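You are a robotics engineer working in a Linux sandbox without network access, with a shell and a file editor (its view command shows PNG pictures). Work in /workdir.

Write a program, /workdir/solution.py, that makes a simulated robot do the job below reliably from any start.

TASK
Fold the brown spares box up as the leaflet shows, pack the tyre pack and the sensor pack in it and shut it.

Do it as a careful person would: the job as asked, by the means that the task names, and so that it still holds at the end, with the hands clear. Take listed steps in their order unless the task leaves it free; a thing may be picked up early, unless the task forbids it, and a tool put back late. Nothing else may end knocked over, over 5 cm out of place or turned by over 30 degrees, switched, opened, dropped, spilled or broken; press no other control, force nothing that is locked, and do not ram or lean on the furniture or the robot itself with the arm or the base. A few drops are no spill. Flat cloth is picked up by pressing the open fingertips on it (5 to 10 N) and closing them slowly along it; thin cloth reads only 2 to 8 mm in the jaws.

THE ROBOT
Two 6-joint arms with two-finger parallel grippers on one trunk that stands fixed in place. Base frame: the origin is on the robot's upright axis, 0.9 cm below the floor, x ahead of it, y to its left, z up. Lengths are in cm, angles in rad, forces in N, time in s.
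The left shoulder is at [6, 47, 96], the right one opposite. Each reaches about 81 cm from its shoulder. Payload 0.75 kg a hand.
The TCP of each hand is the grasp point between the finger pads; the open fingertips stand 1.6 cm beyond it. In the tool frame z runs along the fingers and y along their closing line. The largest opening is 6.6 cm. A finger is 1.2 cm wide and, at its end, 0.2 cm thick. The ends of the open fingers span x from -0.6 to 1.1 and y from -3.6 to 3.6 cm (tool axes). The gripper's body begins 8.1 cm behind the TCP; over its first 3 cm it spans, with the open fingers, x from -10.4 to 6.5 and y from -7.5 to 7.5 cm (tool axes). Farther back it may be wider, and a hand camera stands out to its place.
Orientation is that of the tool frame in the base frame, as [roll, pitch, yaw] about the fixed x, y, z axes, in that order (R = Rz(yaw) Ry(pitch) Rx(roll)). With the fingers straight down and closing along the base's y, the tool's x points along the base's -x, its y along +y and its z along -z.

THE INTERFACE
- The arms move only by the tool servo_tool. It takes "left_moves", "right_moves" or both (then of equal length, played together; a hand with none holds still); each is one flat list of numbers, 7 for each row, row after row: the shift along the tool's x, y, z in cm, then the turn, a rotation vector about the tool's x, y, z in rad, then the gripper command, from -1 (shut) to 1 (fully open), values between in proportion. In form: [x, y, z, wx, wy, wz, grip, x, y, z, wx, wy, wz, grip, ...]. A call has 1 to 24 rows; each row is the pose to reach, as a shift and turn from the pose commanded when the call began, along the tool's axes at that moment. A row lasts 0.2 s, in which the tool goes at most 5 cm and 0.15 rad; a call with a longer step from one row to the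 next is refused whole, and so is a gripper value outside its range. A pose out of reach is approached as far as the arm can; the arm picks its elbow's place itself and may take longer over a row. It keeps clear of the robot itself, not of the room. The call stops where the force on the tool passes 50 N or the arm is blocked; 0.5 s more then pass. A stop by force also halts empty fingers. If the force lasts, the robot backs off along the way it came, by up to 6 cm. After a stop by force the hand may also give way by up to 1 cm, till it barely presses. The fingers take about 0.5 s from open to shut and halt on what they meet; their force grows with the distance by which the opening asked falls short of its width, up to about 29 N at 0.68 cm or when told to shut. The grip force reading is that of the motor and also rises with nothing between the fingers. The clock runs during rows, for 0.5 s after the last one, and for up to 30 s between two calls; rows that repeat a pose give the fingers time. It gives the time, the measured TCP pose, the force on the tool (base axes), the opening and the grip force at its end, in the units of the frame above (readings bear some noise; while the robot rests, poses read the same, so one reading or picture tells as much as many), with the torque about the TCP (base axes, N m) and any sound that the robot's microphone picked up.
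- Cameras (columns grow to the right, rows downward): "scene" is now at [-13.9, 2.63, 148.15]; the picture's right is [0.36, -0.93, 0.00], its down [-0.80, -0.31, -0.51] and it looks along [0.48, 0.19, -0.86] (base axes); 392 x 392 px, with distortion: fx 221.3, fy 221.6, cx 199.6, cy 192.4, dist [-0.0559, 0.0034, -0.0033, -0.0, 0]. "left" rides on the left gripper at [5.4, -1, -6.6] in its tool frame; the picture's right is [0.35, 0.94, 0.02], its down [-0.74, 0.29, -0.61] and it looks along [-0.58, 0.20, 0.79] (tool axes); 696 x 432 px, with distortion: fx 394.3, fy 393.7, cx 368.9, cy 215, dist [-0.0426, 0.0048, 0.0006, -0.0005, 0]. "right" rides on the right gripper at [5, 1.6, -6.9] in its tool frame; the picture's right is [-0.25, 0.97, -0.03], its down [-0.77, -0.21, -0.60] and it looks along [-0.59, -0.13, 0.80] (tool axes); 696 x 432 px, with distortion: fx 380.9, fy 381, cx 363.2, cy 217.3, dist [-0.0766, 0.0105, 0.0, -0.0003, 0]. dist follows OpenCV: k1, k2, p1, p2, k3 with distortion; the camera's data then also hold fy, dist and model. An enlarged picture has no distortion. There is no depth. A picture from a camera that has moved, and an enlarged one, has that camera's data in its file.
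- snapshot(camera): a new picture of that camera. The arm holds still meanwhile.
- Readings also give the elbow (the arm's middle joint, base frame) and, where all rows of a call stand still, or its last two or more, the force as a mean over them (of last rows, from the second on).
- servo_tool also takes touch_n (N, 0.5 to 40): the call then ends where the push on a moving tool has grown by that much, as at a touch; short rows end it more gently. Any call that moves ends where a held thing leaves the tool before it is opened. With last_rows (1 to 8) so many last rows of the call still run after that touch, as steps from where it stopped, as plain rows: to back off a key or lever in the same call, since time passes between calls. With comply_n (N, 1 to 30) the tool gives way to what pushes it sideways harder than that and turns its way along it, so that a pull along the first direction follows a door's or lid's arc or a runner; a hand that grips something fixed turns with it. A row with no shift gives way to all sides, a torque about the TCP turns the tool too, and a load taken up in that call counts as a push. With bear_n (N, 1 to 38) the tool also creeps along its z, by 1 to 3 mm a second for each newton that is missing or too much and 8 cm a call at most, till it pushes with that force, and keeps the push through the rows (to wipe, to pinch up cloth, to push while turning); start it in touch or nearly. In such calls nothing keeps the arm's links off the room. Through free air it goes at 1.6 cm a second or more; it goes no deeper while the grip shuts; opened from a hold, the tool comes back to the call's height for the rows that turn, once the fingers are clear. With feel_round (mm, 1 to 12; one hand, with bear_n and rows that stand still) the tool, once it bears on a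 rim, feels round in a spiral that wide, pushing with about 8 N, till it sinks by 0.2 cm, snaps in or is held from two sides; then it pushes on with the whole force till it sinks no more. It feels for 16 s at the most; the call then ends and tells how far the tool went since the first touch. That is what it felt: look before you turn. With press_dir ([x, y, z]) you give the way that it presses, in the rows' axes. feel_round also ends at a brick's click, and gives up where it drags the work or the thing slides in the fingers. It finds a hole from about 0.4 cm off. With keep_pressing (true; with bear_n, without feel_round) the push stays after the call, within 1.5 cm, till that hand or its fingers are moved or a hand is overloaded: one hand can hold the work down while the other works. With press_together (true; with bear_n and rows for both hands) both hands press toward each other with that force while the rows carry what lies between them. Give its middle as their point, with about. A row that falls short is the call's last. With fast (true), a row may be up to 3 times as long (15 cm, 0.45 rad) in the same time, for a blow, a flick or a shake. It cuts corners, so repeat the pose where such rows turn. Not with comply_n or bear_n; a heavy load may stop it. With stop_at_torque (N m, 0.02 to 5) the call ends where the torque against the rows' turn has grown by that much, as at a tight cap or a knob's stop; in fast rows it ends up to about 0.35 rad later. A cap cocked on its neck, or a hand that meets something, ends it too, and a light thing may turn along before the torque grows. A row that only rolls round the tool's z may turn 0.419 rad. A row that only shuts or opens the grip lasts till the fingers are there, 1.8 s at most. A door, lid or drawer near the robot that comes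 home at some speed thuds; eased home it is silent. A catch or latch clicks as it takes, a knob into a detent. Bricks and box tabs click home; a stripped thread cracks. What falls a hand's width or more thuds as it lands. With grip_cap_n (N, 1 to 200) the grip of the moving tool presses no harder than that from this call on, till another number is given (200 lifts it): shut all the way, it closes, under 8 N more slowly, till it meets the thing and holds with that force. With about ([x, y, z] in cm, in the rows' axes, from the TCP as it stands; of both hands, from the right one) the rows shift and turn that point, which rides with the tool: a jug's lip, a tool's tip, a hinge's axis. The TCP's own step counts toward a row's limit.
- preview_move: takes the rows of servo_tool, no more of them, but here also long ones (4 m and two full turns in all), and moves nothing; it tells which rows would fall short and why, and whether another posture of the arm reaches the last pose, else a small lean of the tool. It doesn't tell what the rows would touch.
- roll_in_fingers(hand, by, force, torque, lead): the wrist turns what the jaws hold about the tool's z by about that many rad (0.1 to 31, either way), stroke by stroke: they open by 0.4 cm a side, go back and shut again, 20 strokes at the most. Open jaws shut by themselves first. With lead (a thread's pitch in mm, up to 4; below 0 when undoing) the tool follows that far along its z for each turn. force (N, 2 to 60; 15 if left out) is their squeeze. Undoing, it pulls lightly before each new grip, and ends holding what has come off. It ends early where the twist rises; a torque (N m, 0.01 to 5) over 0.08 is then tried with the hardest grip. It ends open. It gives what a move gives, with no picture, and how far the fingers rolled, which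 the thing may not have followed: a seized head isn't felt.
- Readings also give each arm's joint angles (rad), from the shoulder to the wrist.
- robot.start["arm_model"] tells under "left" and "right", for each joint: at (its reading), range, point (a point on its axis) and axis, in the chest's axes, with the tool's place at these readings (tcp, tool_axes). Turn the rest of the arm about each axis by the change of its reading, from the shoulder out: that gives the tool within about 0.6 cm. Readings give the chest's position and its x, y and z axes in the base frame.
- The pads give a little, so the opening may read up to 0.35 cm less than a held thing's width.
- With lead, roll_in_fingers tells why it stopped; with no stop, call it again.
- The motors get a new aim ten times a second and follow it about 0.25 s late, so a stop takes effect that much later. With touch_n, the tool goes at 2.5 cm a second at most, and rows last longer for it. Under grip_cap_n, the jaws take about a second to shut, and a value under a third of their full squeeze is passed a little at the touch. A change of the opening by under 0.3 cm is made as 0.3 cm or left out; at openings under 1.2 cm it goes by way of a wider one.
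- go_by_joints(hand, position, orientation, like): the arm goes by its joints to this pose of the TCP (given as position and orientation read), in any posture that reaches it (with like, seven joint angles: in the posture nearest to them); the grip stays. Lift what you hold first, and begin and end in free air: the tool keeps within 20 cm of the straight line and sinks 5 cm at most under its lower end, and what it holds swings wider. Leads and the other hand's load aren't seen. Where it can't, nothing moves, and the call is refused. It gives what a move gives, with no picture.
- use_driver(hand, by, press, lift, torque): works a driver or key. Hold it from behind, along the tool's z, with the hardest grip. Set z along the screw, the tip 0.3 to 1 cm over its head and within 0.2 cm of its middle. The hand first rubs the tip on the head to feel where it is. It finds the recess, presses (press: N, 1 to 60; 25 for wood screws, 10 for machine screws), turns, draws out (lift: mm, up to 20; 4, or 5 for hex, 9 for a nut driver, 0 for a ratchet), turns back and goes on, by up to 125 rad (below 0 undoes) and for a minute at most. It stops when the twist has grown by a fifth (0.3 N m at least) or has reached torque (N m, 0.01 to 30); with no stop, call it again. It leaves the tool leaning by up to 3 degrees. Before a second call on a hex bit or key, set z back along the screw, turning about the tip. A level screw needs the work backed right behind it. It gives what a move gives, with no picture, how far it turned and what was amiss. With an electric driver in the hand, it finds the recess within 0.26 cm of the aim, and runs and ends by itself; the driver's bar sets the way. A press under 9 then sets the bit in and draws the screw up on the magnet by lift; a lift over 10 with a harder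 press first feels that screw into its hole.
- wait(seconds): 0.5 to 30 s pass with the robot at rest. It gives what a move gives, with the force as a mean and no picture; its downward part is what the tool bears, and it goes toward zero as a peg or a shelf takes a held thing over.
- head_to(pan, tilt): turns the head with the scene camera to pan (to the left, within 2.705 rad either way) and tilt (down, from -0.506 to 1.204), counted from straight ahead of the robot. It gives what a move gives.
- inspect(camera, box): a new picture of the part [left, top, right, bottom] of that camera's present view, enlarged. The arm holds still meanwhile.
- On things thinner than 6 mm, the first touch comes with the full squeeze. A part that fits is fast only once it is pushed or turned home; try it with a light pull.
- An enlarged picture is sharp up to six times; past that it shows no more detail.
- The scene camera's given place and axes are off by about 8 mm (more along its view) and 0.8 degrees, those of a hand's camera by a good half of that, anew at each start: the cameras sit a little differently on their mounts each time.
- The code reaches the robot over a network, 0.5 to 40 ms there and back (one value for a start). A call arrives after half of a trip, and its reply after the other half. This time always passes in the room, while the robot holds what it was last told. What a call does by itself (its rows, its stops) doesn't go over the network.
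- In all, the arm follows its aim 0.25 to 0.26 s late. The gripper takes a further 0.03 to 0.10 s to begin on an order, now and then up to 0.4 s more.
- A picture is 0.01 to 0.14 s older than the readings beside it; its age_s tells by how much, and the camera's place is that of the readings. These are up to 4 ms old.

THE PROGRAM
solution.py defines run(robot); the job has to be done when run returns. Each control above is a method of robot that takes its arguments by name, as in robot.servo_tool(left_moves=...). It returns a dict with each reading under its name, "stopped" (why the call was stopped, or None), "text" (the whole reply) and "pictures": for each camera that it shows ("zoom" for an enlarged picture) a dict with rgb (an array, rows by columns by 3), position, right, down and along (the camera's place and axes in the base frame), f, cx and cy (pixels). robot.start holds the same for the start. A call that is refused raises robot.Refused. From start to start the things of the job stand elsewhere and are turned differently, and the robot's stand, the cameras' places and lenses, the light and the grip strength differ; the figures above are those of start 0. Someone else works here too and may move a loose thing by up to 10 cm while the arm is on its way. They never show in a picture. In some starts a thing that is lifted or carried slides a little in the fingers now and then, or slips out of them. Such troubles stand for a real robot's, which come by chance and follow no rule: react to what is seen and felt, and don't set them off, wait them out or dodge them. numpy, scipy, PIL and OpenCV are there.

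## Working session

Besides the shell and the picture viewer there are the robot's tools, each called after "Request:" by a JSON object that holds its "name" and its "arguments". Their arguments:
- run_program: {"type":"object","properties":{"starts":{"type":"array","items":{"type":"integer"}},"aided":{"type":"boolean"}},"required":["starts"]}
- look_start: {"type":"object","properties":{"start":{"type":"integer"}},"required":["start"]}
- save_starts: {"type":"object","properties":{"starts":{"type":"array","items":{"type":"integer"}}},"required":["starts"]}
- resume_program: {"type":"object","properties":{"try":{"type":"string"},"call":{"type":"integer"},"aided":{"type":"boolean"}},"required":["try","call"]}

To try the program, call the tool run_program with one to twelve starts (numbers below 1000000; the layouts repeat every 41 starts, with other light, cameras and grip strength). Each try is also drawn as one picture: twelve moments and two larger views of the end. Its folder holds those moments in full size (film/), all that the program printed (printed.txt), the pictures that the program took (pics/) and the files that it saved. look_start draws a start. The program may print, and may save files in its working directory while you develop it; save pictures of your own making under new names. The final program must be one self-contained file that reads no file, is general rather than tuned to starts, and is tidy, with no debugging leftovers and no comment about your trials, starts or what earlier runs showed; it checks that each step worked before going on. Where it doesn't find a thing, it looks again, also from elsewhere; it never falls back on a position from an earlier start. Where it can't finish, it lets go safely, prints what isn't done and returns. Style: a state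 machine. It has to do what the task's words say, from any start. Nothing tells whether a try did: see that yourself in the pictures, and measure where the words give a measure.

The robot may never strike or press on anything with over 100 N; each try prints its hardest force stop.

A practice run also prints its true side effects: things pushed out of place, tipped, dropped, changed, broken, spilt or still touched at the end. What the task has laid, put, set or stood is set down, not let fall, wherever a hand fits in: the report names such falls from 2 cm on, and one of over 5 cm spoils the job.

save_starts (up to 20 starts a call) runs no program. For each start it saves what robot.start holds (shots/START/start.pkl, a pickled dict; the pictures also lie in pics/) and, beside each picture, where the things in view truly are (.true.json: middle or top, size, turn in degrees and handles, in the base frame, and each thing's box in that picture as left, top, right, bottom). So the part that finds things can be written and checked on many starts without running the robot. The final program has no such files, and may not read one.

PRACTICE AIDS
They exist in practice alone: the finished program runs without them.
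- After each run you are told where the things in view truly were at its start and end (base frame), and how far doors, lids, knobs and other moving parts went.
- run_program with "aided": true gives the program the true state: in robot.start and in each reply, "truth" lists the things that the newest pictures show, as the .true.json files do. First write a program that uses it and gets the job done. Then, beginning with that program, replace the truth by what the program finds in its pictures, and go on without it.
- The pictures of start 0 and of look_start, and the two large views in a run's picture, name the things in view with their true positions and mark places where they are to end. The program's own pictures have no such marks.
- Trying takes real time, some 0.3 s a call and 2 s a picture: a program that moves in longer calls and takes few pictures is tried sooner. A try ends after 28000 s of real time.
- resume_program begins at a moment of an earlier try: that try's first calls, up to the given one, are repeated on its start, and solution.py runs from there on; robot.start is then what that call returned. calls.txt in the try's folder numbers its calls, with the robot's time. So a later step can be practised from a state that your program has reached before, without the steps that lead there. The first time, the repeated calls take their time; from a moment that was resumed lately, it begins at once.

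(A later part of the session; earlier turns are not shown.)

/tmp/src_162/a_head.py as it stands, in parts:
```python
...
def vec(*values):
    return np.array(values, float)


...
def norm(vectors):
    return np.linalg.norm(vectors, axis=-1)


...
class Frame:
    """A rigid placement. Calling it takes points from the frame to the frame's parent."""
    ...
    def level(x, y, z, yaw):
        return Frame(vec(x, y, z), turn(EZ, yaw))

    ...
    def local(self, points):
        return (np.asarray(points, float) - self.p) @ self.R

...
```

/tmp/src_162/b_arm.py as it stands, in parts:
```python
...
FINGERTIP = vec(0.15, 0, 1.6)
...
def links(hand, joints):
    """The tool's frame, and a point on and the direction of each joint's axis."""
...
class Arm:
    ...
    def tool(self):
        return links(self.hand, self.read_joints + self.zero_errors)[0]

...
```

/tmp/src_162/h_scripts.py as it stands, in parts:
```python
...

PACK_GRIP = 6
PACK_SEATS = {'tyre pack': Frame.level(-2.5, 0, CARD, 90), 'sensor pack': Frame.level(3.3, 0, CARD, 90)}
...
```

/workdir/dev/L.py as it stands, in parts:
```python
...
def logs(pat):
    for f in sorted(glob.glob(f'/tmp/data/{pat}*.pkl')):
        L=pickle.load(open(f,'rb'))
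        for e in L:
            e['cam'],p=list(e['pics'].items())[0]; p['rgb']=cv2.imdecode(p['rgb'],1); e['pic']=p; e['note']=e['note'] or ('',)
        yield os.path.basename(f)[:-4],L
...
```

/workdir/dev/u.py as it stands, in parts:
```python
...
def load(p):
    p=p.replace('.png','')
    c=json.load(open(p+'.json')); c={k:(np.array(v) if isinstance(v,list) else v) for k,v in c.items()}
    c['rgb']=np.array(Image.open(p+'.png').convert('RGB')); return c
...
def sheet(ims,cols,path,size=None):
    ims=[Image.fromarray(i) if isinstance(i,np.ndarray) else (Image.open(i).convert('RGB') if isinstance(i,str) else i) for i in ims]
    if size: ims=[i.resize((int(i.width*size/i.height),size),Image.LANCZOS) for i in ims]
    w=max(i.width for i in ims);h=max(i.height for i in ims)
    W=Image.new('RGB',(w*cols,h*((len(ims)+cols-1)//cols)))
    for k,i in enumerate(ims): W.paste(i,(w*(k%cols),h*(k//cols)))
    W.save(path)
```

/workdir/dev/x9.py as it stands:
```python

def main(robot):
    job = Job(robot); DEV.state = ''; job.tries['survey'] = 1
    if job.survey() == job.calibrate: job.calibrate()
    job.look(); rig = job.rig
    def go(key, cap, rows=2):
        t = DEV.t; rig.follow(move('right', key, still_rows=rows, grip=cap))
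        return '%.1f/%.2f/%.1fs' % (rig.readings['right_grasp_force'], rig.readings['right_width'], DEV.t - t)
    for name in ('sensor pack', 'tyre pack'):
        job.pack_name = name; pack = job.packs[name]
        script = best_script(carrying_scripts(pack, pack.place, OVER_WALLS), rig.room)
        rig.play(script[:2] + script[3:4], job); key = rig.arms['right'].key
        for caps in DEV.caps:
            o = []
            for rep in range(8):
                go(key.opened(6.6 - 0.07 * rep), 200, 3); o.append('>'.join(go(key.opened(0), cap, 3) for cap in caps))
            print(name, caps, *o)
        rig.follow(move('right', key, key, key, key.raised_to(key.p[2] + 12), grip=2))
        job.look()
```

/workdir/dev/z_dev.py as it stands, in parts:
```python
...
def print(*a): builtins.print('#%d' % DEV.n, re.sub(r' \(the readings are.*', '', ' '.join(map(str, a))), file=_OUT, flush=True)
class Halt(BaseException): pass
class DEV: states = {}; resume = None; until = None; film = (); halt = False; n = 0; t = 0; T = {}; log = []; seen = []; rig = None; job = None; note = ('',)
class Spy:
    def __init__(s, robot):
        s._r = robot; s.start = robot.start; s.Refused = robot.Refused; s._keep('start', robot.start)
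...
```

```bash
cd /workdir && for d in $(ls -d runs/* | tail -1); do cat $d/out.txt | sed 's/array//g'; done
```

```text
#138   MSG ['heard: crack']
#146 sensor pack (1,) 1.0/4.21/2.9s 1.9/4.17/2.9s 2.2/4.17/2.9s 0.3/3.59/3.3s 0.7/3.63/3.3s 3.0/3.47/3.6s 0.8/3.51/3.2s 2.0/3.47/3.0s
#170 sensor pack (1, 3) 2.5/3.39/3.6s>2.5/3.39/1.3s 2.6/3.31/3.6s>2.0/3.31/1.3s 3.0/3.28/3.5s>2.3/3.28/1.4s 1.2/3.31/3.4s>3.7/3.16/1.8s 2.6/3.12/3.4s>3.1/3.12/1.3s 3.1/3.08/3.5s>2.9/3.08/1.4s 1.3/3.12/3.3s>2.6/3.08/1.4s 1.2/3.12/3.2s>2.1/3.08/1.3s
#186 sensor pack (2,) 1.7/3.04/3.7s 3.3/3.04/3.7s 3.2/3.00/3.6s 2.6/2.96/3.6s 3.2/2.92/3.7s 1.7/2.96/3.5s 4.4/2.89/3.9s 3.7/2.89/3.3s
#202 sensor pack (3,) 3.3/2.89/3.8s 3.4/2.85/4.1s 3.4/2.85/3.8s 3.1/2.85/3.8s 3.5/2.85/3.7s 3.4/2.81/3.5s 3.2/2.77/3.7s 3.4/2.77/3.5s
#218 sensor pack (4,) 3.1/2.77/3.8s 3.1/2.77/4.0s 5.3/2.73/3.8s 6.0/2.73/3.7s 3.1/2.77/3.7s 5.3/2.73/3.9s 3.9/2.73/3.5s 5.9/2.69/3.5s
#234   MSG ['heard: crack']
#242 tyre pack (1,) 1.5/5.15/2.3s 2.6/4.95/2.9s 1.4/5.03/2.2s 0.1/4.64/2.9s 2.1/4.56/2.5s 2.4/4.49/2.5s 3.4/4.49/2.4s 2.9/4.41/2.6s
#266 tyre pack (1, 3) 2.1/4.37/2.8s>2.8/4.37/1.3s 2.5/4.29/2.9s>2.5/4.29/1.3s 2.6/4.25/2.9s>3.2/4.21/1.4s 2.8/4.17/3.3s>2.8/4.17/1.3s 1.5/4.21/2.5s>2.2/4.17/1.3s 1.0/4.21/2.7s>3.1/4.17/1.4s 3.3/4.17/2.7s>3.3/4.17/1.4s 3.4/4.17/2.6s>3.2/4.17/1.3s
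#282 tyre pack (2,) 1.3/4.21/2.7s 4.1/4.13/2.9s 3.6/4.13/2.8s 3.8/4.10/3.5s 4.2/4.06/3.0s 2.8/4.02/2.8s 2.6/3.98/2.9s 2.8/3.98/2.7s
#298 tyre pack (3,) 4.1/3.94/3.3s 2.8/3.90/3.1s 3.4/3.90/3.2s 3.5/3.86/3.0s 3.4/3.82/3.0s 3.6/3.82/2.9s 3.8/3.82/3.3s 3.1/3.82/2.9s
#314 tyre pack (4,) 4.8/3.78/3.2s 4.1/3.82/3.2s 3.5/3.82/3.2s 4.0/3.82/3.2s 5.1/3.78/2.9s 5.5/3.78/2.9s 4.7/3.78/3.2s 2.3/3.82/2.7s
#319 sim 605 real 272 cpu 16
```

```bash
cd /workdir && dev/rs 162_start70 123 "DEV.caps=((4,),)" x9.py
```

```text
/workdir/runs/162_start70
```

Request:
{"name": "resume_program", "arguments": {"try": "162_start70", "call": 123, "aided": true}}

```text
start 70: the program ran to its end; ended at 276 s after 52 calls; force stops 0; side effects: tyre pack broken; sensor pack broken; picture: runs/168_start70/film.png
truly, at the start (base frame, cm): brown spares box middle [35.0, 19.4, 74.4], turned 40.0 degrees; tyre pack middle [42.0, -10.8, 75.1], turned 130.0 degrees; brown spares box inside top [34.9, 19.5, 74.5], turned 40.0 degrees; sensor pack middle [53.7, -2.1, 75.1], turned -39.0 degrees; brown spares box left front ear middle [33.7, 3.5, 74.4], turned to -0.0 degrees (shut 90.0, open 0.0); brown spares box right side middle [43.6, 26.7, 74.4], turned to -0.0 degrees (shut 90.0, open 0.0); brown spares box right back ear middle [36.3, 35.3, 74.4], turned to 0.0 degrees (shut 90.0, open 0.0); brown spares box right front ear middle [50.9, 18.2, 74.4], turned to -0.0 degrees (shut 90.0, open 0.0); brown spares box inner wall middle [46.2, 6.3, 74.4], turned to -0.0 degrees (shut 90.0, open 0.0); brown spares box back wall middle [27.6, 28.0, 74.4], turned to -0.0 degrees (shut 90.0, open 0.0); brown spares box wall top middle [44.3, 8.5, 74.4], turned to -0.0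 degrees (shut 90.0, open 0.0); brown spares box front wall middle [42.3, 10.8, 74.4], turned to -0.0 degrees (shut 90.0, open 0.0); spares box leaflet middle [49.4, 55.4, 87.5], turned -42.0 degrees; brown spares box left side middle [26.4, 12.0, 74.4], turned to -0.0 degrees (shut 90.0, open 0.0); brown spares box right lid wing middle [28.2, 43.1, 74.4], turned to 0.0 degrees (shut 90.0, open 0.0); brown spares box lid middle [20.6, 36.2, 74.4], turned to 0.0 degrees (shut 90.0, open 0.0)
truly, at the end (base frame, cm): brown spares box middle [35.0, 19.4, 74.4], turned 40.0 degrees; tyre pack middle [51.9, -22.8, 75.1], turned -128.0 degrees; brown spares box inside top [34.9, 19.5, 74.5], turned 40.0 degrees; sensor pack middle [61.3, -15.4, 75.1], turned 53.0 degrees; spares box leaflet middle [49.4, 55.4, 87.5], turned -42.0 degrees; brown spares box right lid wing middle [28.2, 43.1, 74.4], turned to 0.0 degrees (shut 90.0, open 0.0); brown spares box right back ear middle [36.3, 35.3, 74.4], turned to 0.0 degrees (shut 90.0, open 0.0); brown spares box lid middle [20.6, 36.2, 74.4], turned to 0.0 degrees (shut 90.0, open 0.0); brown spares box back wall middle [27.6, 28.0, 74.4], turned to -0.0 degrees (shut 90.0, open 0.0); brown spares box right side middle [43.6, 26.7, 74.4], turned to -0.0 degrees (shut 90.0, open 0.0)
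truly, parts that move: brown spares box left front ear turns from 90 (shut) to 0 (open) degrees: -0 at the start, -0 to -0 on the way, -0 at the end; brown spares box right side turns from 90 (shut) to 0 (open) degrees: -0 at the start, -0 to -0 on the way, -0 at the end; brown spares box right back ear turns from 90 (shut) to 0 (open) degrees: 0 at the start, 0 to 0 on the way, 0 at the end; brown spares box right front ear turns from 90 (shut) to 0 (open) degrees: -0 at the start, -0 to -0 on the way, -0 at the end; brown spares box inner wall turns from 90 (shut) to 0 (open) degrees: -0 at the start, -0 to -0 on the way, -0 at the end; brown spares box back wall turns from 90 (shut) to 0 (open) degrees: -0 at the start, -0 to -0 on the way, -0 at the end; brown spares box wall top turns from 90 (shut) to 0 (open) degrees: -0 at the start, -0 to -0 on the way, -0 at the end; brown spares box front wall turns from 90 (shut) to 0 (open) degrees: -0 at the start, -0 to -0 on the way, -0 at the end
```

```bash
cd /workdir && for d in $(ls -d runs/* | tail -1); do cat $d/out.txt | sed 's/array//g'; done
```

```text
#138   MSG ['heard: crack']
#146 sensor pack (4,) 4.5/4.06/3.2s 4.1/4.02/3.1s 4.2/4.02/2.9s 2.4/3.59/3.6s 5.9/3.51/3.1s 3.2/3.47/3.4s 5.8/3.43/2.9s 3.3/3.39/3.5s
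#158   MSG ['heard: crack']
#170 tyre pack (4,) 4.7/5.03/2.3s 0.6/4.60/2.6s 3.1/4.60/2.6s 4.2/4.52/2.9s 3.6/4.45/2.9s 3.3/4.37/2.9s 2.6/4.33/2.4s 5.5/4.25/2.6s
#175 sim 275 real 77 cpu 16
```

```bash
cd /workdir && sed -i 's/^PACK_GRIP = 6/PACK_GRIP = 4/' src/h_scripts.py; sed -n 22,60p runs/162_start84/out.txt | cut -c1-230; grep -n "^def \|^FOLDS\|^[A-Z_]* =" src/h_scripts.py | head -80
```

```text
#415 fF=84 > front wall lift
#434 FW=16(21) > front
#454 WT=59(54) > roll
#463 fold: stopped in row 3 (left hand): the force on the tool passed its limit at 50 N
#474 FW=32 at 35.9 2.0 15 > shift 35 -2 6
#486 LID=29 at 34.8 -2.2 5 > roll
#494 fold: stopped in row 6 (left hand): the force on the tool passed its limit at 50 N
#501 at 33.7 -1.4 7 > shift 35 0 6
#511 nF=84 at 35.0 -0.0 6 > roll
#542   MSG ['heard: click, click']
#552 fS=89 nB=92(85) fF=83(90) FW=90 WT=80 IW=98 at 35.2 -0.0 7 > lock
#565 WT=80(90) IW=98(89) > far wing
#581 nB=88(80) fW=96 LID=5 at 35.6 0.0 10 > shift 36 -8 -6
#593 fB=98(91) at 36.4 -7.8 -6 > near wing
#609 nW=40(45) at 35.5 -7.8 -12 > shift 36 -8 -6
#619 at 36.1 -7.9 -6 > near back ear
#637 nB=97 > near wing
#653 nW=98 > lid
#669 FL=-2(1) LID=35 > back wall lift
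#686 BW=28 LID=28 > flap
#707 FL=58 BW=15 > back wall
#725 BW=42 LID=32(35) > pack t[ 62. -14.]
#738 LID=32 > pack s[ 62. -25.]
#751 > shut
#773 The box is folded, packed and shut.
#773 nB=96(90) FW=84(90) FL=63(87) BW=96(88) LID=85(92) at 35.2 -8.2 -7 ERR[-0.03  0.58  0.44] > None False
#773 sim 1442 real 1621 cpu 180
3:HOVER = 10.0
4:UNMOVED = Check('check_box_unmoved')
7:def finger(point, R, opening, toward, push=(0, 0, 0)):
12:def frontward(angle):
16:def backward(angle):
20:def come_down(hand, key):
27:def go_up(hand, key):
31:def hold_key(hand, across, along, tilt, force, heading=80, opening=0.0, bank=0):
37:def braced(hand, keys, hold, **manner):
44:def sprung_back(angle):
49:def lid_scripts(angles, repeats=0, top=70, dwell=4, first_lift=28, force=6.5):
92:def on_lid(wall, lid, reach, inside=0.0):
98:def jaws_on(hand, point, angle, opening=0.0, back=0.0, skew=0):
106:def go_round(hand, point, angle, depth, skew=0):
113:def on_lid_end(pitch, skew, opening=0.0, back=0.0):
117:def take_lid(lid, pitch, skew):
122:def leave_lid(pitch, skew):
126:def tipping_script(hold, lid, pivot, axis, top, pitch=27, skew=0, force=0):
139:def side_lift_scripts(side, angles):
146:def front_lift_scripts(angles):
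152:def press_lid(hand, hold, lid):
160:def crease_moves(hand, hold, s, hinge, along, twist, tilt, width, now, top, dwell):
186:def side_scripts(side, angles, top=152, dwell=12):
196:def wing_lift_scripts(side, angles, top=65):
215:def wing_scripts(side, angles, top=158, dwell=8):
224:def led_by_flap(angles, way, dwell, way_back, pull=7):
247:def back_lift_scripts(angles, dwell=12):
255:def flap_scripts(angles, top=114, dwell=0.5):
261:def ear_scripts(side, end, angles, top=150, dwell=8):
292:def on_front(wall, top_crease, inner_crease, reach, gap=0.0):
300:def on_front_wall(wall, reach, gap=0.0):
304:def front_finger(point, push=(0, 0, 0), lean=8, opening=FULL_OPENING):
309:def spanning(front, back, push=(0, 0, 0)):
315:def front_scripts(angles, wall_top=68, top=106):
349:def roll_scripts(angles, worn=False):
390:def astride_front(height, opening, tilt=0):
394:def locking(height):
410:def lock_scripts(angles, repeats=1):
427:def take_front(height, tilt=0):
433:def leave_front(key):
437:def held_by_front(moves):
442:def from_behind(point, tilt, opening=0.0):
446:def back_wall_scripts(angles, dwell=25):
456:def shut_scripts(angles):
496:PACK_GRIP = 4
497:PACK_SEATS = {'tyre pack': Frame.level(-2.5, 0, CARD, 90), 'sensor pack': Frame.level(3.3, 0, CARD, 90)}
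499:TOWS = list(itertools.product(('right', 'left'), SLOTS))
500:TRAILING_LENGTH = 40.0
501:TOWING_MISS = 15.0
502:STRUT_LIMIT = 0.014
505:def reach_to(hand, points):
509:def way_between(start, end, count):
514:def dragging_script(hand, press, places):
523:def base_slide_scripts(box, goal, force=10):
531:def towing_miss(start, goal, tow):
547:def towing_scripts(box, goal, force=4.5):
560:def lid_slide_scripts(box, goal):
569:def tray_slide_scripts(box, goal):
577:def pack_push_scripts(pack, spot):
588:def carrying_scripts(pack, seat, lift):
```

```bash
cd /workdir && sed -n 1,47p src/h_scripts.py; sed -n 290,390p src/h_scripts.py; sed -n 1,21p runs/162_start84/out.txt | cut -c1-150;  sed -n '455,466p;487,497p' runs/162_start84/calls.txt
```

```text
# ---------------------------------------------------------------- the hand work, in the box frame

HOVER = 10.0
UNMOVED = Check('check_box_unmoved')


def finger(point, R, opening, toward, push=(0, 0, 0)):
    """The key pose that has the finger on the `toward` side of the jaws at this point."""
    return Key(vec(*point) - np.sign(R[:, 1] @ toward) * R[:, 1] * opening / 2, R, opening, vec(*push))


def frontward(angle):
    return vec(0, -cosd(angle), sind(angle))


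def backward(angle):
    return vec(0, cosd(angle), sind(angle))


def come_down(hand, key):
    """To a key pose from above, the last bit slowly; its push begins once the hand is there."""
    return [Fly(hand, key.raised_to(HOVER)),
            move(hand, key.raised_to(key.p[2] + 1.3), stride=2, still_rows=0),
            move(hand, key.opened(key.opening), key, stride=0.6)]


def go_up(hand, key):
    return [move(hand, key.opened(key.opening), key.raised_to(HOVER), stride=2)]


def hold_key(hand, across, along, tilt, force, heading=80, opening=0.0, bank=0):
    """Fingertips that press the card onto the table."""
    R = attitude(-heading * SIDE[hand], tilt, bank)
    return Key(vec(across, along, CARD + tip_drop(R)), R, opening, -force * EZ)


def braced(hand, keys, hold, **manner):
    """A move whose level push the other hand meets, so that the card under it doesn't slide."""
    keys = list(keys)
    return Move({hand: keys, OTHER[hand]: [hold.pushing(*-0.6 * key.push[:2], hold.push[2])
                                           for key in keys]}, **manner)


def sprung_back(angle):
    """About where a fresh crease comes to rest after it was folded this far."""
    return 0.58 * (angle - 15)



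def on_front(wall, top_crease, inner_crease, reach, gap=0.0):
    """A point on the inner wall, `gap` off its outer face, for these angles of the front's creases."""
    inner = wall + top_crease + inner_crease
    return (vec(0, -HALF_BASE, CARD / 2) + WALL_HEIGHT * frontward(wall)
            + WALL_TOP * frontward(wall + top_crease) + reach * frontward(inner)
            + gap * frontward(inner - 90))


def on_front_wall(wall, reach, gap=0.0):
    return vec(0, -HALF_BASE, CARD / 2) + reach * frontward(wall) + gap * frontward(wall - 90)


def front_finger(point, push=(0, 0, 0), lean=8, opening=FULL_OPENING):
    """Jaws that close along v, with the finger nearer the front at this point."""
    return finger(point, attitude(0, 0, lean), opening, -EY, push)


def spanning(front, back, push=(0, 0, 0)):
    """Jaws that close along v, with a fingertip at each of two points."""
    span = vec(*back) - front
    return front_finger(front, push, bearing(span[1:]), norm(span))


def front_scripts(angles, wall_top=68, top=106):
    """Clamps the inner wall and the narrow wall top in the jaws, and breaks the two creases below them.

    The first hold stays well short of the wall top's crease. Bent square and pressed on the table,
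    the front wall then stops the fingertips just at it, for the second hold.
    """
    def on_top(wall, fold, short=0.45):
        return on_front_wall(wall, WALL_HEIGHT) + short * frontward(wall + fold), wall + fold

    def first(wall, fold, opening=0.0):
        return jaws_on('right', *on_top(wall, fold), opening)

    def second(wall, fold, opening=0.0, short=0.25):
        return Key(on_top(wall, fold, short)[0], attitude(0, 0, 90 - wall - fold), opening)

    def bending(clamp, *stations):
        return [clamp(wall, fold).pushing(*np.interp(fold - wall, (20, 80), (0, -9)) * frontward(wall + 30))
                for a, b in zip(stations, stations[1:]) for wall, fold in np.linspace(a, b, 7)[1:]]

    now, rest = angles['wall top'] + angles['inner wall'], (32, 66)
    seating = [second(0, 90, opening).pushing(0, 0, -2) for opening in (0, 1.3, 1.3, 1.3, 1.3, 0)]
    for tilt in (25, 35):
        hold = hold_key('left', 0, 11.5, tilt, 20, 90, 5)
        yield [*come_down('left', hold), UNMOVED,
               *go_round('right', *on_top(angles['front wall'], now), INNER_WALL + 1),
               move('right', *(first(42, now, opening) for opening in (3, 1.3, 0)), still_rows=3),
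               braced('right', bending(first, (42, now), (45, 40), (2, 88)), hold),
               braced('right', seating, hold, still_rows=4),
               braced('right', bending(second, (0, 90), (10, top)), hold, dwell=4),
               braced('right', bending(second, (10, top), (wall_top, 60), rest), hold),
               move('right', *[second(*rest, 3)] * 3, second(*rest, 3, 9)),
               *go_up('left', hold)]


def roll_scripts(angles, worn=False):
    """Stands the front wall up with one finger and rolls the inner wall over with the other.

    A fresh crease needs all the leverage; a worn one would let so low a fingertip under the wall's edge.
    """
    def wedge(point, lean, push=(0, 0, 0)):
        return front_finger(point, push, lean, 0)

    def raising(angle, lean, opening, reach):
        return front_finger(on_front_wall(angle, reach, 0.25), 4 * frontward(angle + 90), lean, opening)

    def rolling(angle, along, push, reach=2.8):
        top_crease = min(0.9 * angle, 88)
        return spanning((0, along, 2.7), on_front(87, top_crease, angle - top_crease, reach, 0.2),
                        (0, *push))

    def closing(front, back, push=(0, 0, 0)):
        return spanning(vec(0, *front) + rise * EZ, vec(0, *back) + rise * EZ, (1 - rise) * vec(*push))

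    rise = 0.9 * worn
    keys = [rolling(75, -9.1, (3, -0.5)), rolling(103, -9.1, (2, -2)), rolling(50, -9.05, (4, 0)),
            rolling(75, -9.1, (3, -0.5)), rolling(90, -9.1, (3, -1.5)),
            rolling(105, -9.1, (2, -2), 3), rolling(120, -9.2, (1.5, -2.5), 3.2),
            closing((-9.2, 2.5 - 0.7 * rise), (-5.2 - 0.3 * rise, 2.7 - 0.7 * rise), (0, 1, -3)),
            closing((-9.3, 1.6), (-5.9 - 0.5 * rise, 1.3 + 0.3 * rise), (0, 1, -4)),
            closing((-9.2, 1.4), (-6.8 - 0.2 * rise, 1.2), (0, 0, -2)),
            closing((-9.1, 1.3), (-7.6, 1.2)), wedge((0, -8.3, 1.2 + rise), -3)]
    moves = [
        Fly('right', wedge((0, -20, HOVER), 42)), UNMOVED,
        move('right', wedge((0, -19, 8), 42), wedge((0, -17, 2), 42)),
        move('right', wedge((0, -16, 0.9), 42), wedge((0, -13.8, 0.8), 42, (0, 1, 1))),
        move('right', *(wedge(on_front_wall(angle, 5.05 - 0.03 * angle), 39.5 + 0.22 * angle,
                              3 * frontward(angle + 90)) for angle in range(16, 67, 10))),
        move('right', *(raising(66, 54, opening, 3) for opening in range(1, 6))),
        move('right', raising(76, 54, 5, 2.8), raising(85, 52, 5, 2.6)),
        *(move('right', key) for key in keys)]
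    for tilt in (40, 44):
        hold = hold_key('left', 0, 2.3, tilt, 22)
        yield [*come_down('left', hold), *moves, *locking(1.3 + rise), *go_up('left', hold)]


def astride_front(height, opening, tilt=0):
#81 cal [-0.44 -0.26  0.29 -0.09]
#81 leaflet [51. 25.] 4
#86 at 30.4 18.5 6 > clear t[47. -9.]
#101 > clear s[36. -5.]
#116 > shift 35 -6 0
#133 at 35.1 -1.1 -1 > calibrate t[ 62. -14.]
#207 cal [-0.57 -0.15  0.3  -0.05]
#207 leaflet [51. 25.] 4
#210 > lid
#230 FL=4 LID=29 at 35.2 -1.5 -1 > shift 38 -14 12
#242 at 37.3 -14.0 11 > far side lift
#263 fS=32 fW=20 LID=26 at 37.8 -13.6 13 > shift 39 -16 0
#275 LID=29 at 38.7 -16.2 0 > near side lift
#295 nS=24(30) nW=10(14) LID=25 at 38.5 -16.0 -1 > shift 38 -2 6
#307 LID=29 at 37.0 -2.1 5 > far side
#323 fS=85 at 36.7 -2.6 2 > shift 39 -2 12
#333 at 38.6 -1.9 12 > near side
#349 nS=86 nB=-15 nF=-12 > near back ear
#365 nS=82 nB=91 LID=24 > far back ear
#383 fS=80 fB=93 > near front ear
#399 nS=86 nF=89 at 38.1 -1.9 13 > far front ear
455 819.2 s go_by_joints
456 820.8 s servo_tool
457 822.9 s servo_tool
458 824.6 s go_by_joints
459 824.6 s inspect
460 826.8 s servo_tool
461 828.2 s servo_tool
462 830.1 s servo_tool
463 831.1 s servo_tool
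464 834.4 s servo_tool
465 837.8 s servo_tool
466 840.2 s go_by_joints
487 867.7 s go_by_joints
488 869.2 s servo_tool
489 871.4 s servo_tool
490 873.3 s go_by_joints
491 873.3 s inspect
492 875.5 s servo_tool
493 876.8 s servo_tool
494 878.4 s servo_tool
495 881.7 s servo_tool
496 885.0 s servo_tool
497 887.5 s go_by_joints
```

```bash
cd /workdir && cat src/e_room.py | sed -n 1,75p; sed -n 1,110p src/i_plan.py
```

```text
# ---------------------------------------------------------------- the table and what stands on it

LEAFLET_HALF_WIDTH, LEAFLET_DEPTH, LEAFLET_HEIGHT, LEAFLET_LEAN = 21.0, 19.3, 26.5, 27.0
PACK_HEIGHT = 1.8
COLOUR_STRENGTHS = (0.7, 0.45, 0.28)
PACK_SIZES = {'tyre pack': (9.8, 5.0), 'sensor pack': (7.0, 4.5)}


def hull_of(points, tolerance=0.3):
    """The outline round points as seen from above, counterclockwise."""
    hull = cv2.convexHull(np.asarray(points, np.float32)[:, :2].copy())
    return cv2.approxPolyDP(hull, tolerance, True)[:, 0].astype(float)


def off_platform(points):
    """How far points lie in front of or above the robot's own platform."""
    return np.maximum(points[..., 0] - PLATFORM_EDGE, points[..., 2] - PLATFORM_TOP - 2)


def depth_inside(outline, points):
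    edges = np.roll(outline, -1, 0) - outline
    inward = edges[:, ::-1] * (-1, 1) / norm(edges)[:, None]
    return (points[..., :2] @ inward.T - (outline * inward).sum(1)).min(-1)


@dataclass
class Room:
    """The table's height and outline, and the leaflet's frame at the middle of its foot."""
    height: float
    table: np.ndarray
    leaflet: Frame

    def off_leaflet(self, points):
        back, aside, _ = np.moveaxis(self.leaflet.local(points), -1, 0)
        up = points[..., 2] - self.height
        return np.maximum.reduce([up * sind(LEAFLET_LEAN) - back * cosd(LEAFLET_LEAN),
                                  abs(aside) - LEAFLET_HALF_WIDTH, up - LEAFLET_HEIGHT,
                                  back - LEAFLET_DEPTH])

    def cover_leaflet(self, picture):
        top = LEAFLET_HEIGHT * vec(sind(LEAFLET_LEAN) / cosd(LEAFLET_LEAN), 0, 1)
        picture.cover(self.leaflet([side * LEAFLET_HALF_WIDTH * EY + up * top
                                    for side in (-1, 1) for up in (0, 1)]), 3)

    def hand_margin(self, hand, tips, R):
        """How many cm a run of fingertip poses has to spare, in the arm's reach and in the room."""
        hull = tips[..., None, :] + HAND_HULL @ np.swapaxes(R, -1, -2)
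        clear = np.minimum(np.minimum(off_platform(hull) - 0.3, self.off_leaflet(hull) - 1).min(-1),
                           self.off_leaflet(tips) - 2)
        return np.minimum(posture_margins(hand, tips, R).max(0), clear.min(-1))

    def support_margin(self, points):
        """Positive where the table bears a push at these points, or where they are above the box."""
        return np.maximum(2 * depth_inside(self.table, points) - 1, points[..., 2] - self.height - 8).min(-1)


def find_leaflet(picture, height):
    def outline_at(place):
        slope = vec(sind(LEAFLET_LEAN), 0, cosd(LEAFLET_LEAN))
        edge = [(aside * EY, -slope) for aside in np.arange(-20, 20.1, 0.5)]
        edge += [(s * LEAFLET_HALF_WIDTH * EY + up * slope, s * EY)
                 for s in (-1, 1) for up in np.arange(1, 18, 0.5)]
        points, out = zip(*edge)
        return place(points), np.array(out) @ place.R.T

    blue = picture.rgb[..., 2].copy()
    table = picture.read(blue, picture.project(level_grid((28, 60), (-30, 55), height, 2)))
    paleness = 0.3 * np.log(np.maximum(blue, np.percentile(table, 30)))
    place = Frame.level(62, 15, height, 0)
    for reach, swing in ((28, 40), (12, 6), (3, 4)):
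        place = search_place(picture, paleness, outline_at, place, reach, swing)
    return place


def find_table(picture, height):
# ---------------------------------------------------------------- where to work

COMFORT = 2.5
SHIFT_COST = 6.0
IMPOSSIBLE = 100.0
PACK_ROOM = 12.0
EASY_REACH, FULL_REACH = 56.0, 66.0
CALIBRATED_RANGE = 12.0
MIDDLE_STRIP = 16.0
RESTING_CORNERS = list(itertools.product((-8, 8), (-8, 28), (0,)))
OVERHANG = 5.0
SEAT_TURNS = vec(0, 25, -25)


@dataclass(frozen=True)
class Fold:
    """A stage of the folding: its scripts, the angles it leaves, and a point the card swings out to."""
    scripts: object
    leaves: dict
    swing: tuple = (0, 0, 0)


def folds_in_order():
    folds = {'lid': Fold(lid_scripts, {'lid': 33, 'flap': 0})}
    for side in ('far', 'near'):
        folds[f'{side} side lift'] = Fold(partial(side_lift_scripts, side),
                                          {f'{side} side': 30, f'{side} wing': 14, 'lid': 27},
                                          (16 * ACROSS[side], 26, 0))
    for side in ('far', 'near'):
        folds[f'{side} side'] = Fold(partial(side_scripts, side),
                                     {f'{side} side': 87, f'{side} back ear': -5, f'{side} front ear': -5})
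    for end, side in itertools.product(('back', 'front'), ACROSS):
        folds[f'{side} {end} ear'] = Fold(partial(ear_scripts, side, end), {f'{side} {end} ear': 88})
    for side in ACROSS:
        folds[f'{side} side trim'] = Fold(partial(side_scripts, side, top=100, dwell=25),
                                          {f'{side} side': 82})
    folds['front wall lift'] = Fold(front_lift_scripts, {'front wall': 20, 'lid': 27})
    folds['front'] = Fold(front_scripts, {'front wall': 22, 'wall top': 54})
    folds['roll'] = Fold(roll_scripts, {'front wall': 90, 'wall top': 81, 'inner wall': 99})
    folds['lock'] = Fold(lock_scripts, {'wall top': 81, 'inner wall': 99})
    for side in ACROSS:
        folds[f'{side} wing lift'] = Fold(partial(wing_lift_scripts, side), {f'{side} wing': 27})
    for side in ('far', 'near'):
        folds[f'{side} wing'] = Fold(partial(wing_scripts, side),
                                     {f'{side} wing': 94, 'back wall': 0, 'lid': 8})
    folds['back wall lift'] = Fold(back_lift_scripts, {'back wall': 28, 'lid': 28})
    folds['flap'] = Fold(flap_scripts, {'back wall': 17, 'lid': 29, 'flap': 54})
    folds['back wall'] = Fold(back_wall_scripts, {'back wall': 47, 'lid': 35})
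    folds['shut'] = Fold(shut_scripts, {'back wall': 90, 'lid': 90, 'flap': 88})
    return folds


FOLDS = folds_in_order()


def at_each(places, points):
    origins, turns = stacked(places)
    return origins[:, None] + np.array(points) @ np.swapaxes(turns, 1, 2)


def script_margin(script, room, places):
    """How many cm a script has to spare with its frame at each of the places."""
    turns = stacked(places)[1]
    margin = np.full(len(places), np.inf)
    for hand in SIDE:
        keys = {tuple(np.round(np.r_[key.p / (0.7, 2, 2), 6 * key.R[:, 2]])): key
                for key in keys_of(script, hand)}
        if keys:
            tips, R = stacked(keys.values())
            margin = np.minimum(margin, room.hand_margin(hand, at_each(places, tips), turns[:, None] @ R))
        pressed = [key.p for key in keys_of(script, hand) if key.push[2] <= -2]
        if pressed:
            margin = np.minimum(margin, room.support_margin(at_each(places, pressed)))
    return margin


def short_of(needed, distance):
    return np.maximum(needed - distance, 0)


def slack_after(setbacks):
    """How much of the safety distances may be used up, when the box won't come to a better place."""
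    return np.interp(setbacks, (3, 7), (0, 0.8))


def unease(margin, slack):
    return np.clip(COMFORT - margin, 0, 20) ** 2 + IMPOSSIBLE * (margin < -slack)


def script_costs(scripts, room, places, slack):
    return np.array([unease(script_margin(script, room, places), slack) + 0.25 * rank
                     for rank, script in enumerate(scripts)])


def best_script(scripts, room, place=BASE, slack=0.0):
    """The script that suits the room best with its frame at this place, or None if none can be done."""
    scripts = list(scripts)
    costs = script_costs(scripts, room, [place], slack)
    return placed(scripts[costs.argmin()], place) if costs.min(initial=IMPOSSIBLE) < IMPOSSIBLE else None


def sparing(box, scripts):
    """Those scripts in which the grippers' bodies keep off the box."""
    card, faces = box.rims()[0][::2], ConvexHull(HAND_HULL).equations
    return (script for script in scripts
            if all((((card - key.p) @ key.R) @ faces[:, :3].T + faces[:, 3]).max(1).min() > 0
                   for hand in SIDE for key in keys_of(script, hand)))


def table_used(box, script):
```

```bash
cd /workdir && cat > /tmp/g.py <<'E'
import sys,pickle,glob
import numpy as np
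rows=[]
for f in sorted(glob.glob('/tmp/data/1[56]*.pkl')):
    L=pickle.load(open(f,'rb')); o=[]
    for e in L:
        if e['note'] and e['note'][0]=='check_box_unmoved' and e['note'][1] in('roll',):
            F=np.array(e['readings']['left_force'])
            if np.linalg.norm(F)>12: o.append('%d:%.0f%s@%s'%(e['n'],np.linalg.norm(F),F.round().astype(int).tolist(),e['box'][0][:2].round().tolist())); rows.append(np.linalg.norm(F))
    if o and ('162_' in f or max(rows[-len(o):])>36): print(f[10:-4],*o)
print(np.percentile(rows,[0,10,50,90,97,100]),len(rows))
E
python3 /tmp/g.py; grep -l "passed its limit" runs/1[3-6]*/out.txt runs/1[1-6]*/printed.txt 2>/dev/null | xargs grep -B1 -H "passed its limit" | cut -c1-170 | tail -40
```

```text
162_start111 556:23[-2, 1, 23]@[39.0, -3.0] 595:22[1, -1, 22]@[39.0, -3.0]
162_start125 577:21[2, -4, 21]@[35.0, -1.0]
162_start151 477:24[2, -3, 24]@[37.0, -12.0]
162_start152 474:26[0, -2, 26]@[41.0, -6.0]
162_start193 491:27[4, -4, 26]@[40.0, -6.0]
162_start219 480:24[3, -1, 24]@[39.0, -10.0] 520:21[0, 0, 21]@[39.0, -10.0]
162_start61 414:23[-1, -1, 23]@[39.0, -8.0] 454:24[-2, 0, 24]@[39.0, -8.0]
162_start62 415:27[-2, 1, 27]@[40.0, -6.0]
162_start70 483:24[0, -1, 24]@[40.0, -6.0]
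162_start84 459:31[-3, 3, 31]@[38.0, -2.0] 491:29[1, -3, 29]@[35.0, -2.0] 516:25[-2, 1, 24]@[35.0, -0.0]
[20.97260117 22.75846034 24.77357463 26.98638405 29.09274563 31.10257224] 49
runs/144_start123/out.txt-#444 WT=61(54) > roll
runs/144_start123/out.txt:#462 fold: stopped in row 5 (right hand): the force on the tool passed its limit at 50 N
runs/144_start123/out.txt-#471 nS=84 fS=72 FW=48 WT=67(55) IW=0(10) at 40.4 -2.7 -9 > roll
runs/144_start123/out.txt:#489 fold: stopped in row 5 (right hand): the force on the tool passed its limit at 50 N
runs/144_start123/out.txt-#501 at 41.3 1.3 -10 > roll
runs/144_start123/out.txt:#520 fold: stopped in row 3 (right hand): the force on the tool passed its limit at 50 N
--
runs/144_start123/out.txt-#544 LID=29 at 38.7 -6.0 -7 > roll
runs/144_start123/out.txt:#562 fold: stopped in row 5 (right hand): the force on the tool passed its limit at 50 N
runs/144_start123/out.txt-#571 fW=20 at 39.3 -2.1 -6 > roll
runs/144_start123/out.txt:#590 fold: stopped in row 3 (right hand): the force on the tool passed its limit at 50 N
runs/144_start123/out.txt-#602 IW=-6(10) at 39.9 1.9 -6 > roll
runs/144_start123/out.txt:#621 fold: stopped in row 3 (right hand): the force on the tool passed its limit at 50 N
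--
runs/144_start131/out.txt-#475 WT=80(90) IW=99(89) > near wing
runs/144_start131/out.txt:#481 fold: stopped in row 4 (left hand): the force on the tool passed its limit at 50 N
--
runs/156_start177/out.txt-#21 one view is left out: stopped (left hand): the arm was blocked (arm near the robot's body); the commanded pose is now the measured one
runs/156_start177/out.txt:#64   MSG ["stopped (right hand): the force on the tool passed its limit at 50 N
runs/156_start177/out.txt:#64 one view is left out: stopped (right hand): the force on the tool passed its limit at 50 N
--
runs/162_start84/out.txt-#454 WT=59(54) > roll
runs/162_start84/out.txt:#463 fold: stopped in row 3 (left hand): the force on the tool passed its limit at 50 N
--
runs/162_start84/out.txt-#486 LID=29 at 34.8 -2.2 5 > roll
runs/162_start84/out.txt:#494 fold: stopped in row 6 (left hand): the force on the tool passed its limit at 50 N
--
runs/116_start54/printed.txt-clear: the sensor pack has moved
runs/116_start54/printed.txt:fold: stopped in row 9 (right hand): the force on the tool passed its limit at 50 N (the readings are from after the stop); the commanded pos
--
runs/116_start64/printed.txt:fold: stopped in row 9 (right hand): the force on the tool passed its limit at 50 N (the readings are from after the stop); the commanded pos
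--
runs/116_start66/printed.txt-one view is left out: the blank is not clear in the picture
runs/116_start66/printed.txt:fold: stopped in row 8 (right hand): the force on the tool passed its limit at 50 N (the readings are from after the stop); the commanded pos
--
runs/116_start83/printed.txt:fold: stopped in row 8 (right hand): the force on the tool passed its limit at 50 N (the readings are from after the stop); the commanded pos
--
runs/158_start33/printed.txt-one view is left out: the blank is not clear in the picture
runs/158_start33/printed.txt:fold: stopped in row 17 (left hand): the force on the tool passed its limit at 53 N (the readings are from after the stop); the commanded pos
```

```bash
cd /workdir && cat > /tmp/g.py <<'E'
import sys,pickle,glob
import numpy as np
for f in sorted(glob.glob('/tmp/data/1[56]*.pkl')):
    L=pickle.load(open(f,'rb')); o=[]
    for e in L:
        if e['note'] and e['note'][0]=='check_box_unmoved' and e['note'][1] in('roll',):
            F=np.array(e['readings']['left_force'])
            if np.linalg.norm(F)>12: o.append('F%.0f w%.2f M%.1f y%.0f;'%(np.linalg.norm(F),e['readings']['left_joint angles'][5],np.linalg.norm(e['readings']['left_moment']),e['box'][1]))
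    if o: print(f[10:-4],*o)
E
python3 /tmp/g.py; ls runs/162_start84/pics | sed -n 1,5p; python3 - <<'E'
import sys; sys.path.insert(0,'/workdir/dev')
from why import *
import inspect; print(inspect.getsource(sheet))
for n,L in logs('162_start84'):
    print([(e['n'],e['cam']) for e in L if 450<e['n']<520])
E
```

```text
151_start123 F26 w0.56 M0.3 y-10;
156_start165 F26 w0.41 M0.2 y-0;
156_start166 F24 w0.32 M0.3 y6;
156_start167 F26 w0.45 M0.4 y4;
156_start168 F29 w0.47 M0.1 y5;
156_start177 F28 w0.41 M0.2 y4; F25 w0.40 M0.1 y4;
156_start179 F23 w0.49 M0.2 y0;
156_start181 F23 w0.46 M0.4 y-5;
156_start183 F25 w0.39 M0.2 y5;
156_start184 F26 w0.53 M0.3 y-1;
156_start185 F26 w0.52 M0.1 y-5;
157_start170 F21 w0.26 M0.3 y6;
157_start171 F26 w0.43 M0.2 y5;
157_start173 F25 w0.46 M0.5 y-0;
157_start175 F24 w0.41 M0.2 y4;
157_start178 F27 w0.20 M0.3 y12; F25 w0.20 M0.2 y12;
157_start188 F25 w0.47 M0.3 y-7; F24 w0.46 M0.4 y-7;
157_start189 F27 w0.33 M0.3 y7; F26 w0.31 M0.3 y7;
157_start190 F27 w0.52 M0.3 y-1;
157_start191 F24 w0.43 M0.3 y4;
157_start218 F26 w0.39 M0.2 y-1;
159_start29 F25 w0.45 M0.4 y10;
161_start110 F25 w0.20 M0.1 y12;
161_start111 F24 w0.24 M0.3 y12;
161_start137 F26 w0.24 M0.2 y13;
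161_start174 F23 w0.20 M0.2 y11;
161_start59 F25 w0.43 M0.2 y-0;
161_start69 F26 w0.30 M0.4 y12;
161_start70 F24 w0.33 M0.2 y6; F26 w0.33 M0.2 y7;
162_start111 F23 w0.27 M0.3 y6; F22 w0.26 M0.3 y6;
162_start125 F21 w0.25 M0.2 y4;
162_start151 F24 w0.20 M0.4 y12;
162_start152 F26 w0.38 M0.2 y2;
162_start193 F27 w0.41 M0.1 y-0;
162_start219 F24 w0.19 M0.3 y12; F21 w0.20 M0.4 y12;
162_start61 F23 w0.42 M0.3 y-1; F24 w0.41 M0.3 y-1;
162_start62 F27 w0.54 M0.3 y-6;
162_start70 F24 w0.30 M0.2 y6;
162_start84 F31 w0.19 M2.2 y13; F29 w0.27 M1.8 y5; F25 w0.23 M0.2 y6;
000_left.json
000_left.png
000_right.json
000_right.png
000_scene.json
def sheet(ims,cols,path,size=None):
    ims=[Image.fromarray(i) if isinstance(i,np.ndarray) else (Image.open(i).convert('RGB') if isinstance(i,str) else i) for i in ims]
    if size: ims=[i.resize((int(i.width*size/i.height),size),Image.LANCZOS) for i in ims]
    w=max(i.width for i in ims);h=max(i.height for i in ims)
    W=Image.new('RGB',(w*cols,h*((len(ims)+cols-1)//cols)))
    for k,i in enumerate(ims): W.paste(i,(w*(k%cols),h*(k//cols)))
    W.save(path)

[(451, 'zoom'), (452, 'zoom'), (453, 'zoom'), (454, 'zoom'), (459, 'zoom'), (468, 'zoom'), (469, 'scene'), (470, 'zoom'), (471, 'zoom'), (472, 'zoom'), (473, 'zoom'), (474, 'zoom'), (475, 'zoom'), (482, 'zoom'), (483, 'scene'), (484, 'zoom'), (485, 'zoom'), (486, 'zoom'), (491, 'zoom'), (499, 'zoom'), (500, 'zoom'), (501, 'zoom'), (502, 'zoom'), (509, 'zoom'), (510, 'zoom'), (511, 'zoom'), (516, 'zoom')]
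```

```bash
cd /workdir && python3 - <<'E'
import sys; sys.path.insert(0,'/workdir/dev')
from why import *
for n,L in logs('162_start84'):
    E=[e for e in L if e['n'] in (459,491,516)]
    for e in E:
        r=e['readings']; b=Frame.level(*e['box'][0],e['box'][1])
        j=np.delete(r['left_joint angles'],2)+e['cal']['left'][0]; tool=links('left',j)[0]
        print(e['n'],'tip',b.local(tool(FINGERTIP)).round(2),'F',(vec(*r['left_force'])@b.R).round(1),'M',(vec(*r['left_moment'])@b.R).round(2),'z',(tool.R[:,2]@b.R).round(2),{k[17:]:v['now'] for k,v in e['T'].items() if 'back ear' in k or 'side' in k and 'now' in v or k.endswith(' lid') or 'back wall' in k})
    sheet([e['pic']['rgb'] for e in E],3,'/tmp/a.png',600)
E
```

```text
459 tip [0.15 1.86 1.58] F [-2.6  3.5 30.8] M [1.7  1.46 0.01] z [ 0.12 -0.69 -0.71] {'back wall': 0.0, 'right back ear': 91.9, 'right side': 78.2, 'lid': 27.0, 'left side': 92.0, 'left back ear': 93.5}
491 tip [0.16 1.95 1.5 ] F [ 0.6 -3.5 29.2] M [ 1.17  1.31 -0.07] z [ 0.13 -0.69 -0.71] {'back wall': 0.1, 'right back ear': 91.4, 'right side': 78.2, 'lid': 30.9, 'left side': 92.0, 'left back ear': 94.0}
516 tip [-0.15  2.23  0.63] F [-1.4  1.6 24.5] M [-0.13  0.14 -0.08] z [ 0.11 -0.63 -0.77] {'back wall': 0.0, 'right back ear': 91.3, 'right side': 78.2, 'lid': 31.4, 'left side': 88.2, 'left back ear': 87.4}
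```

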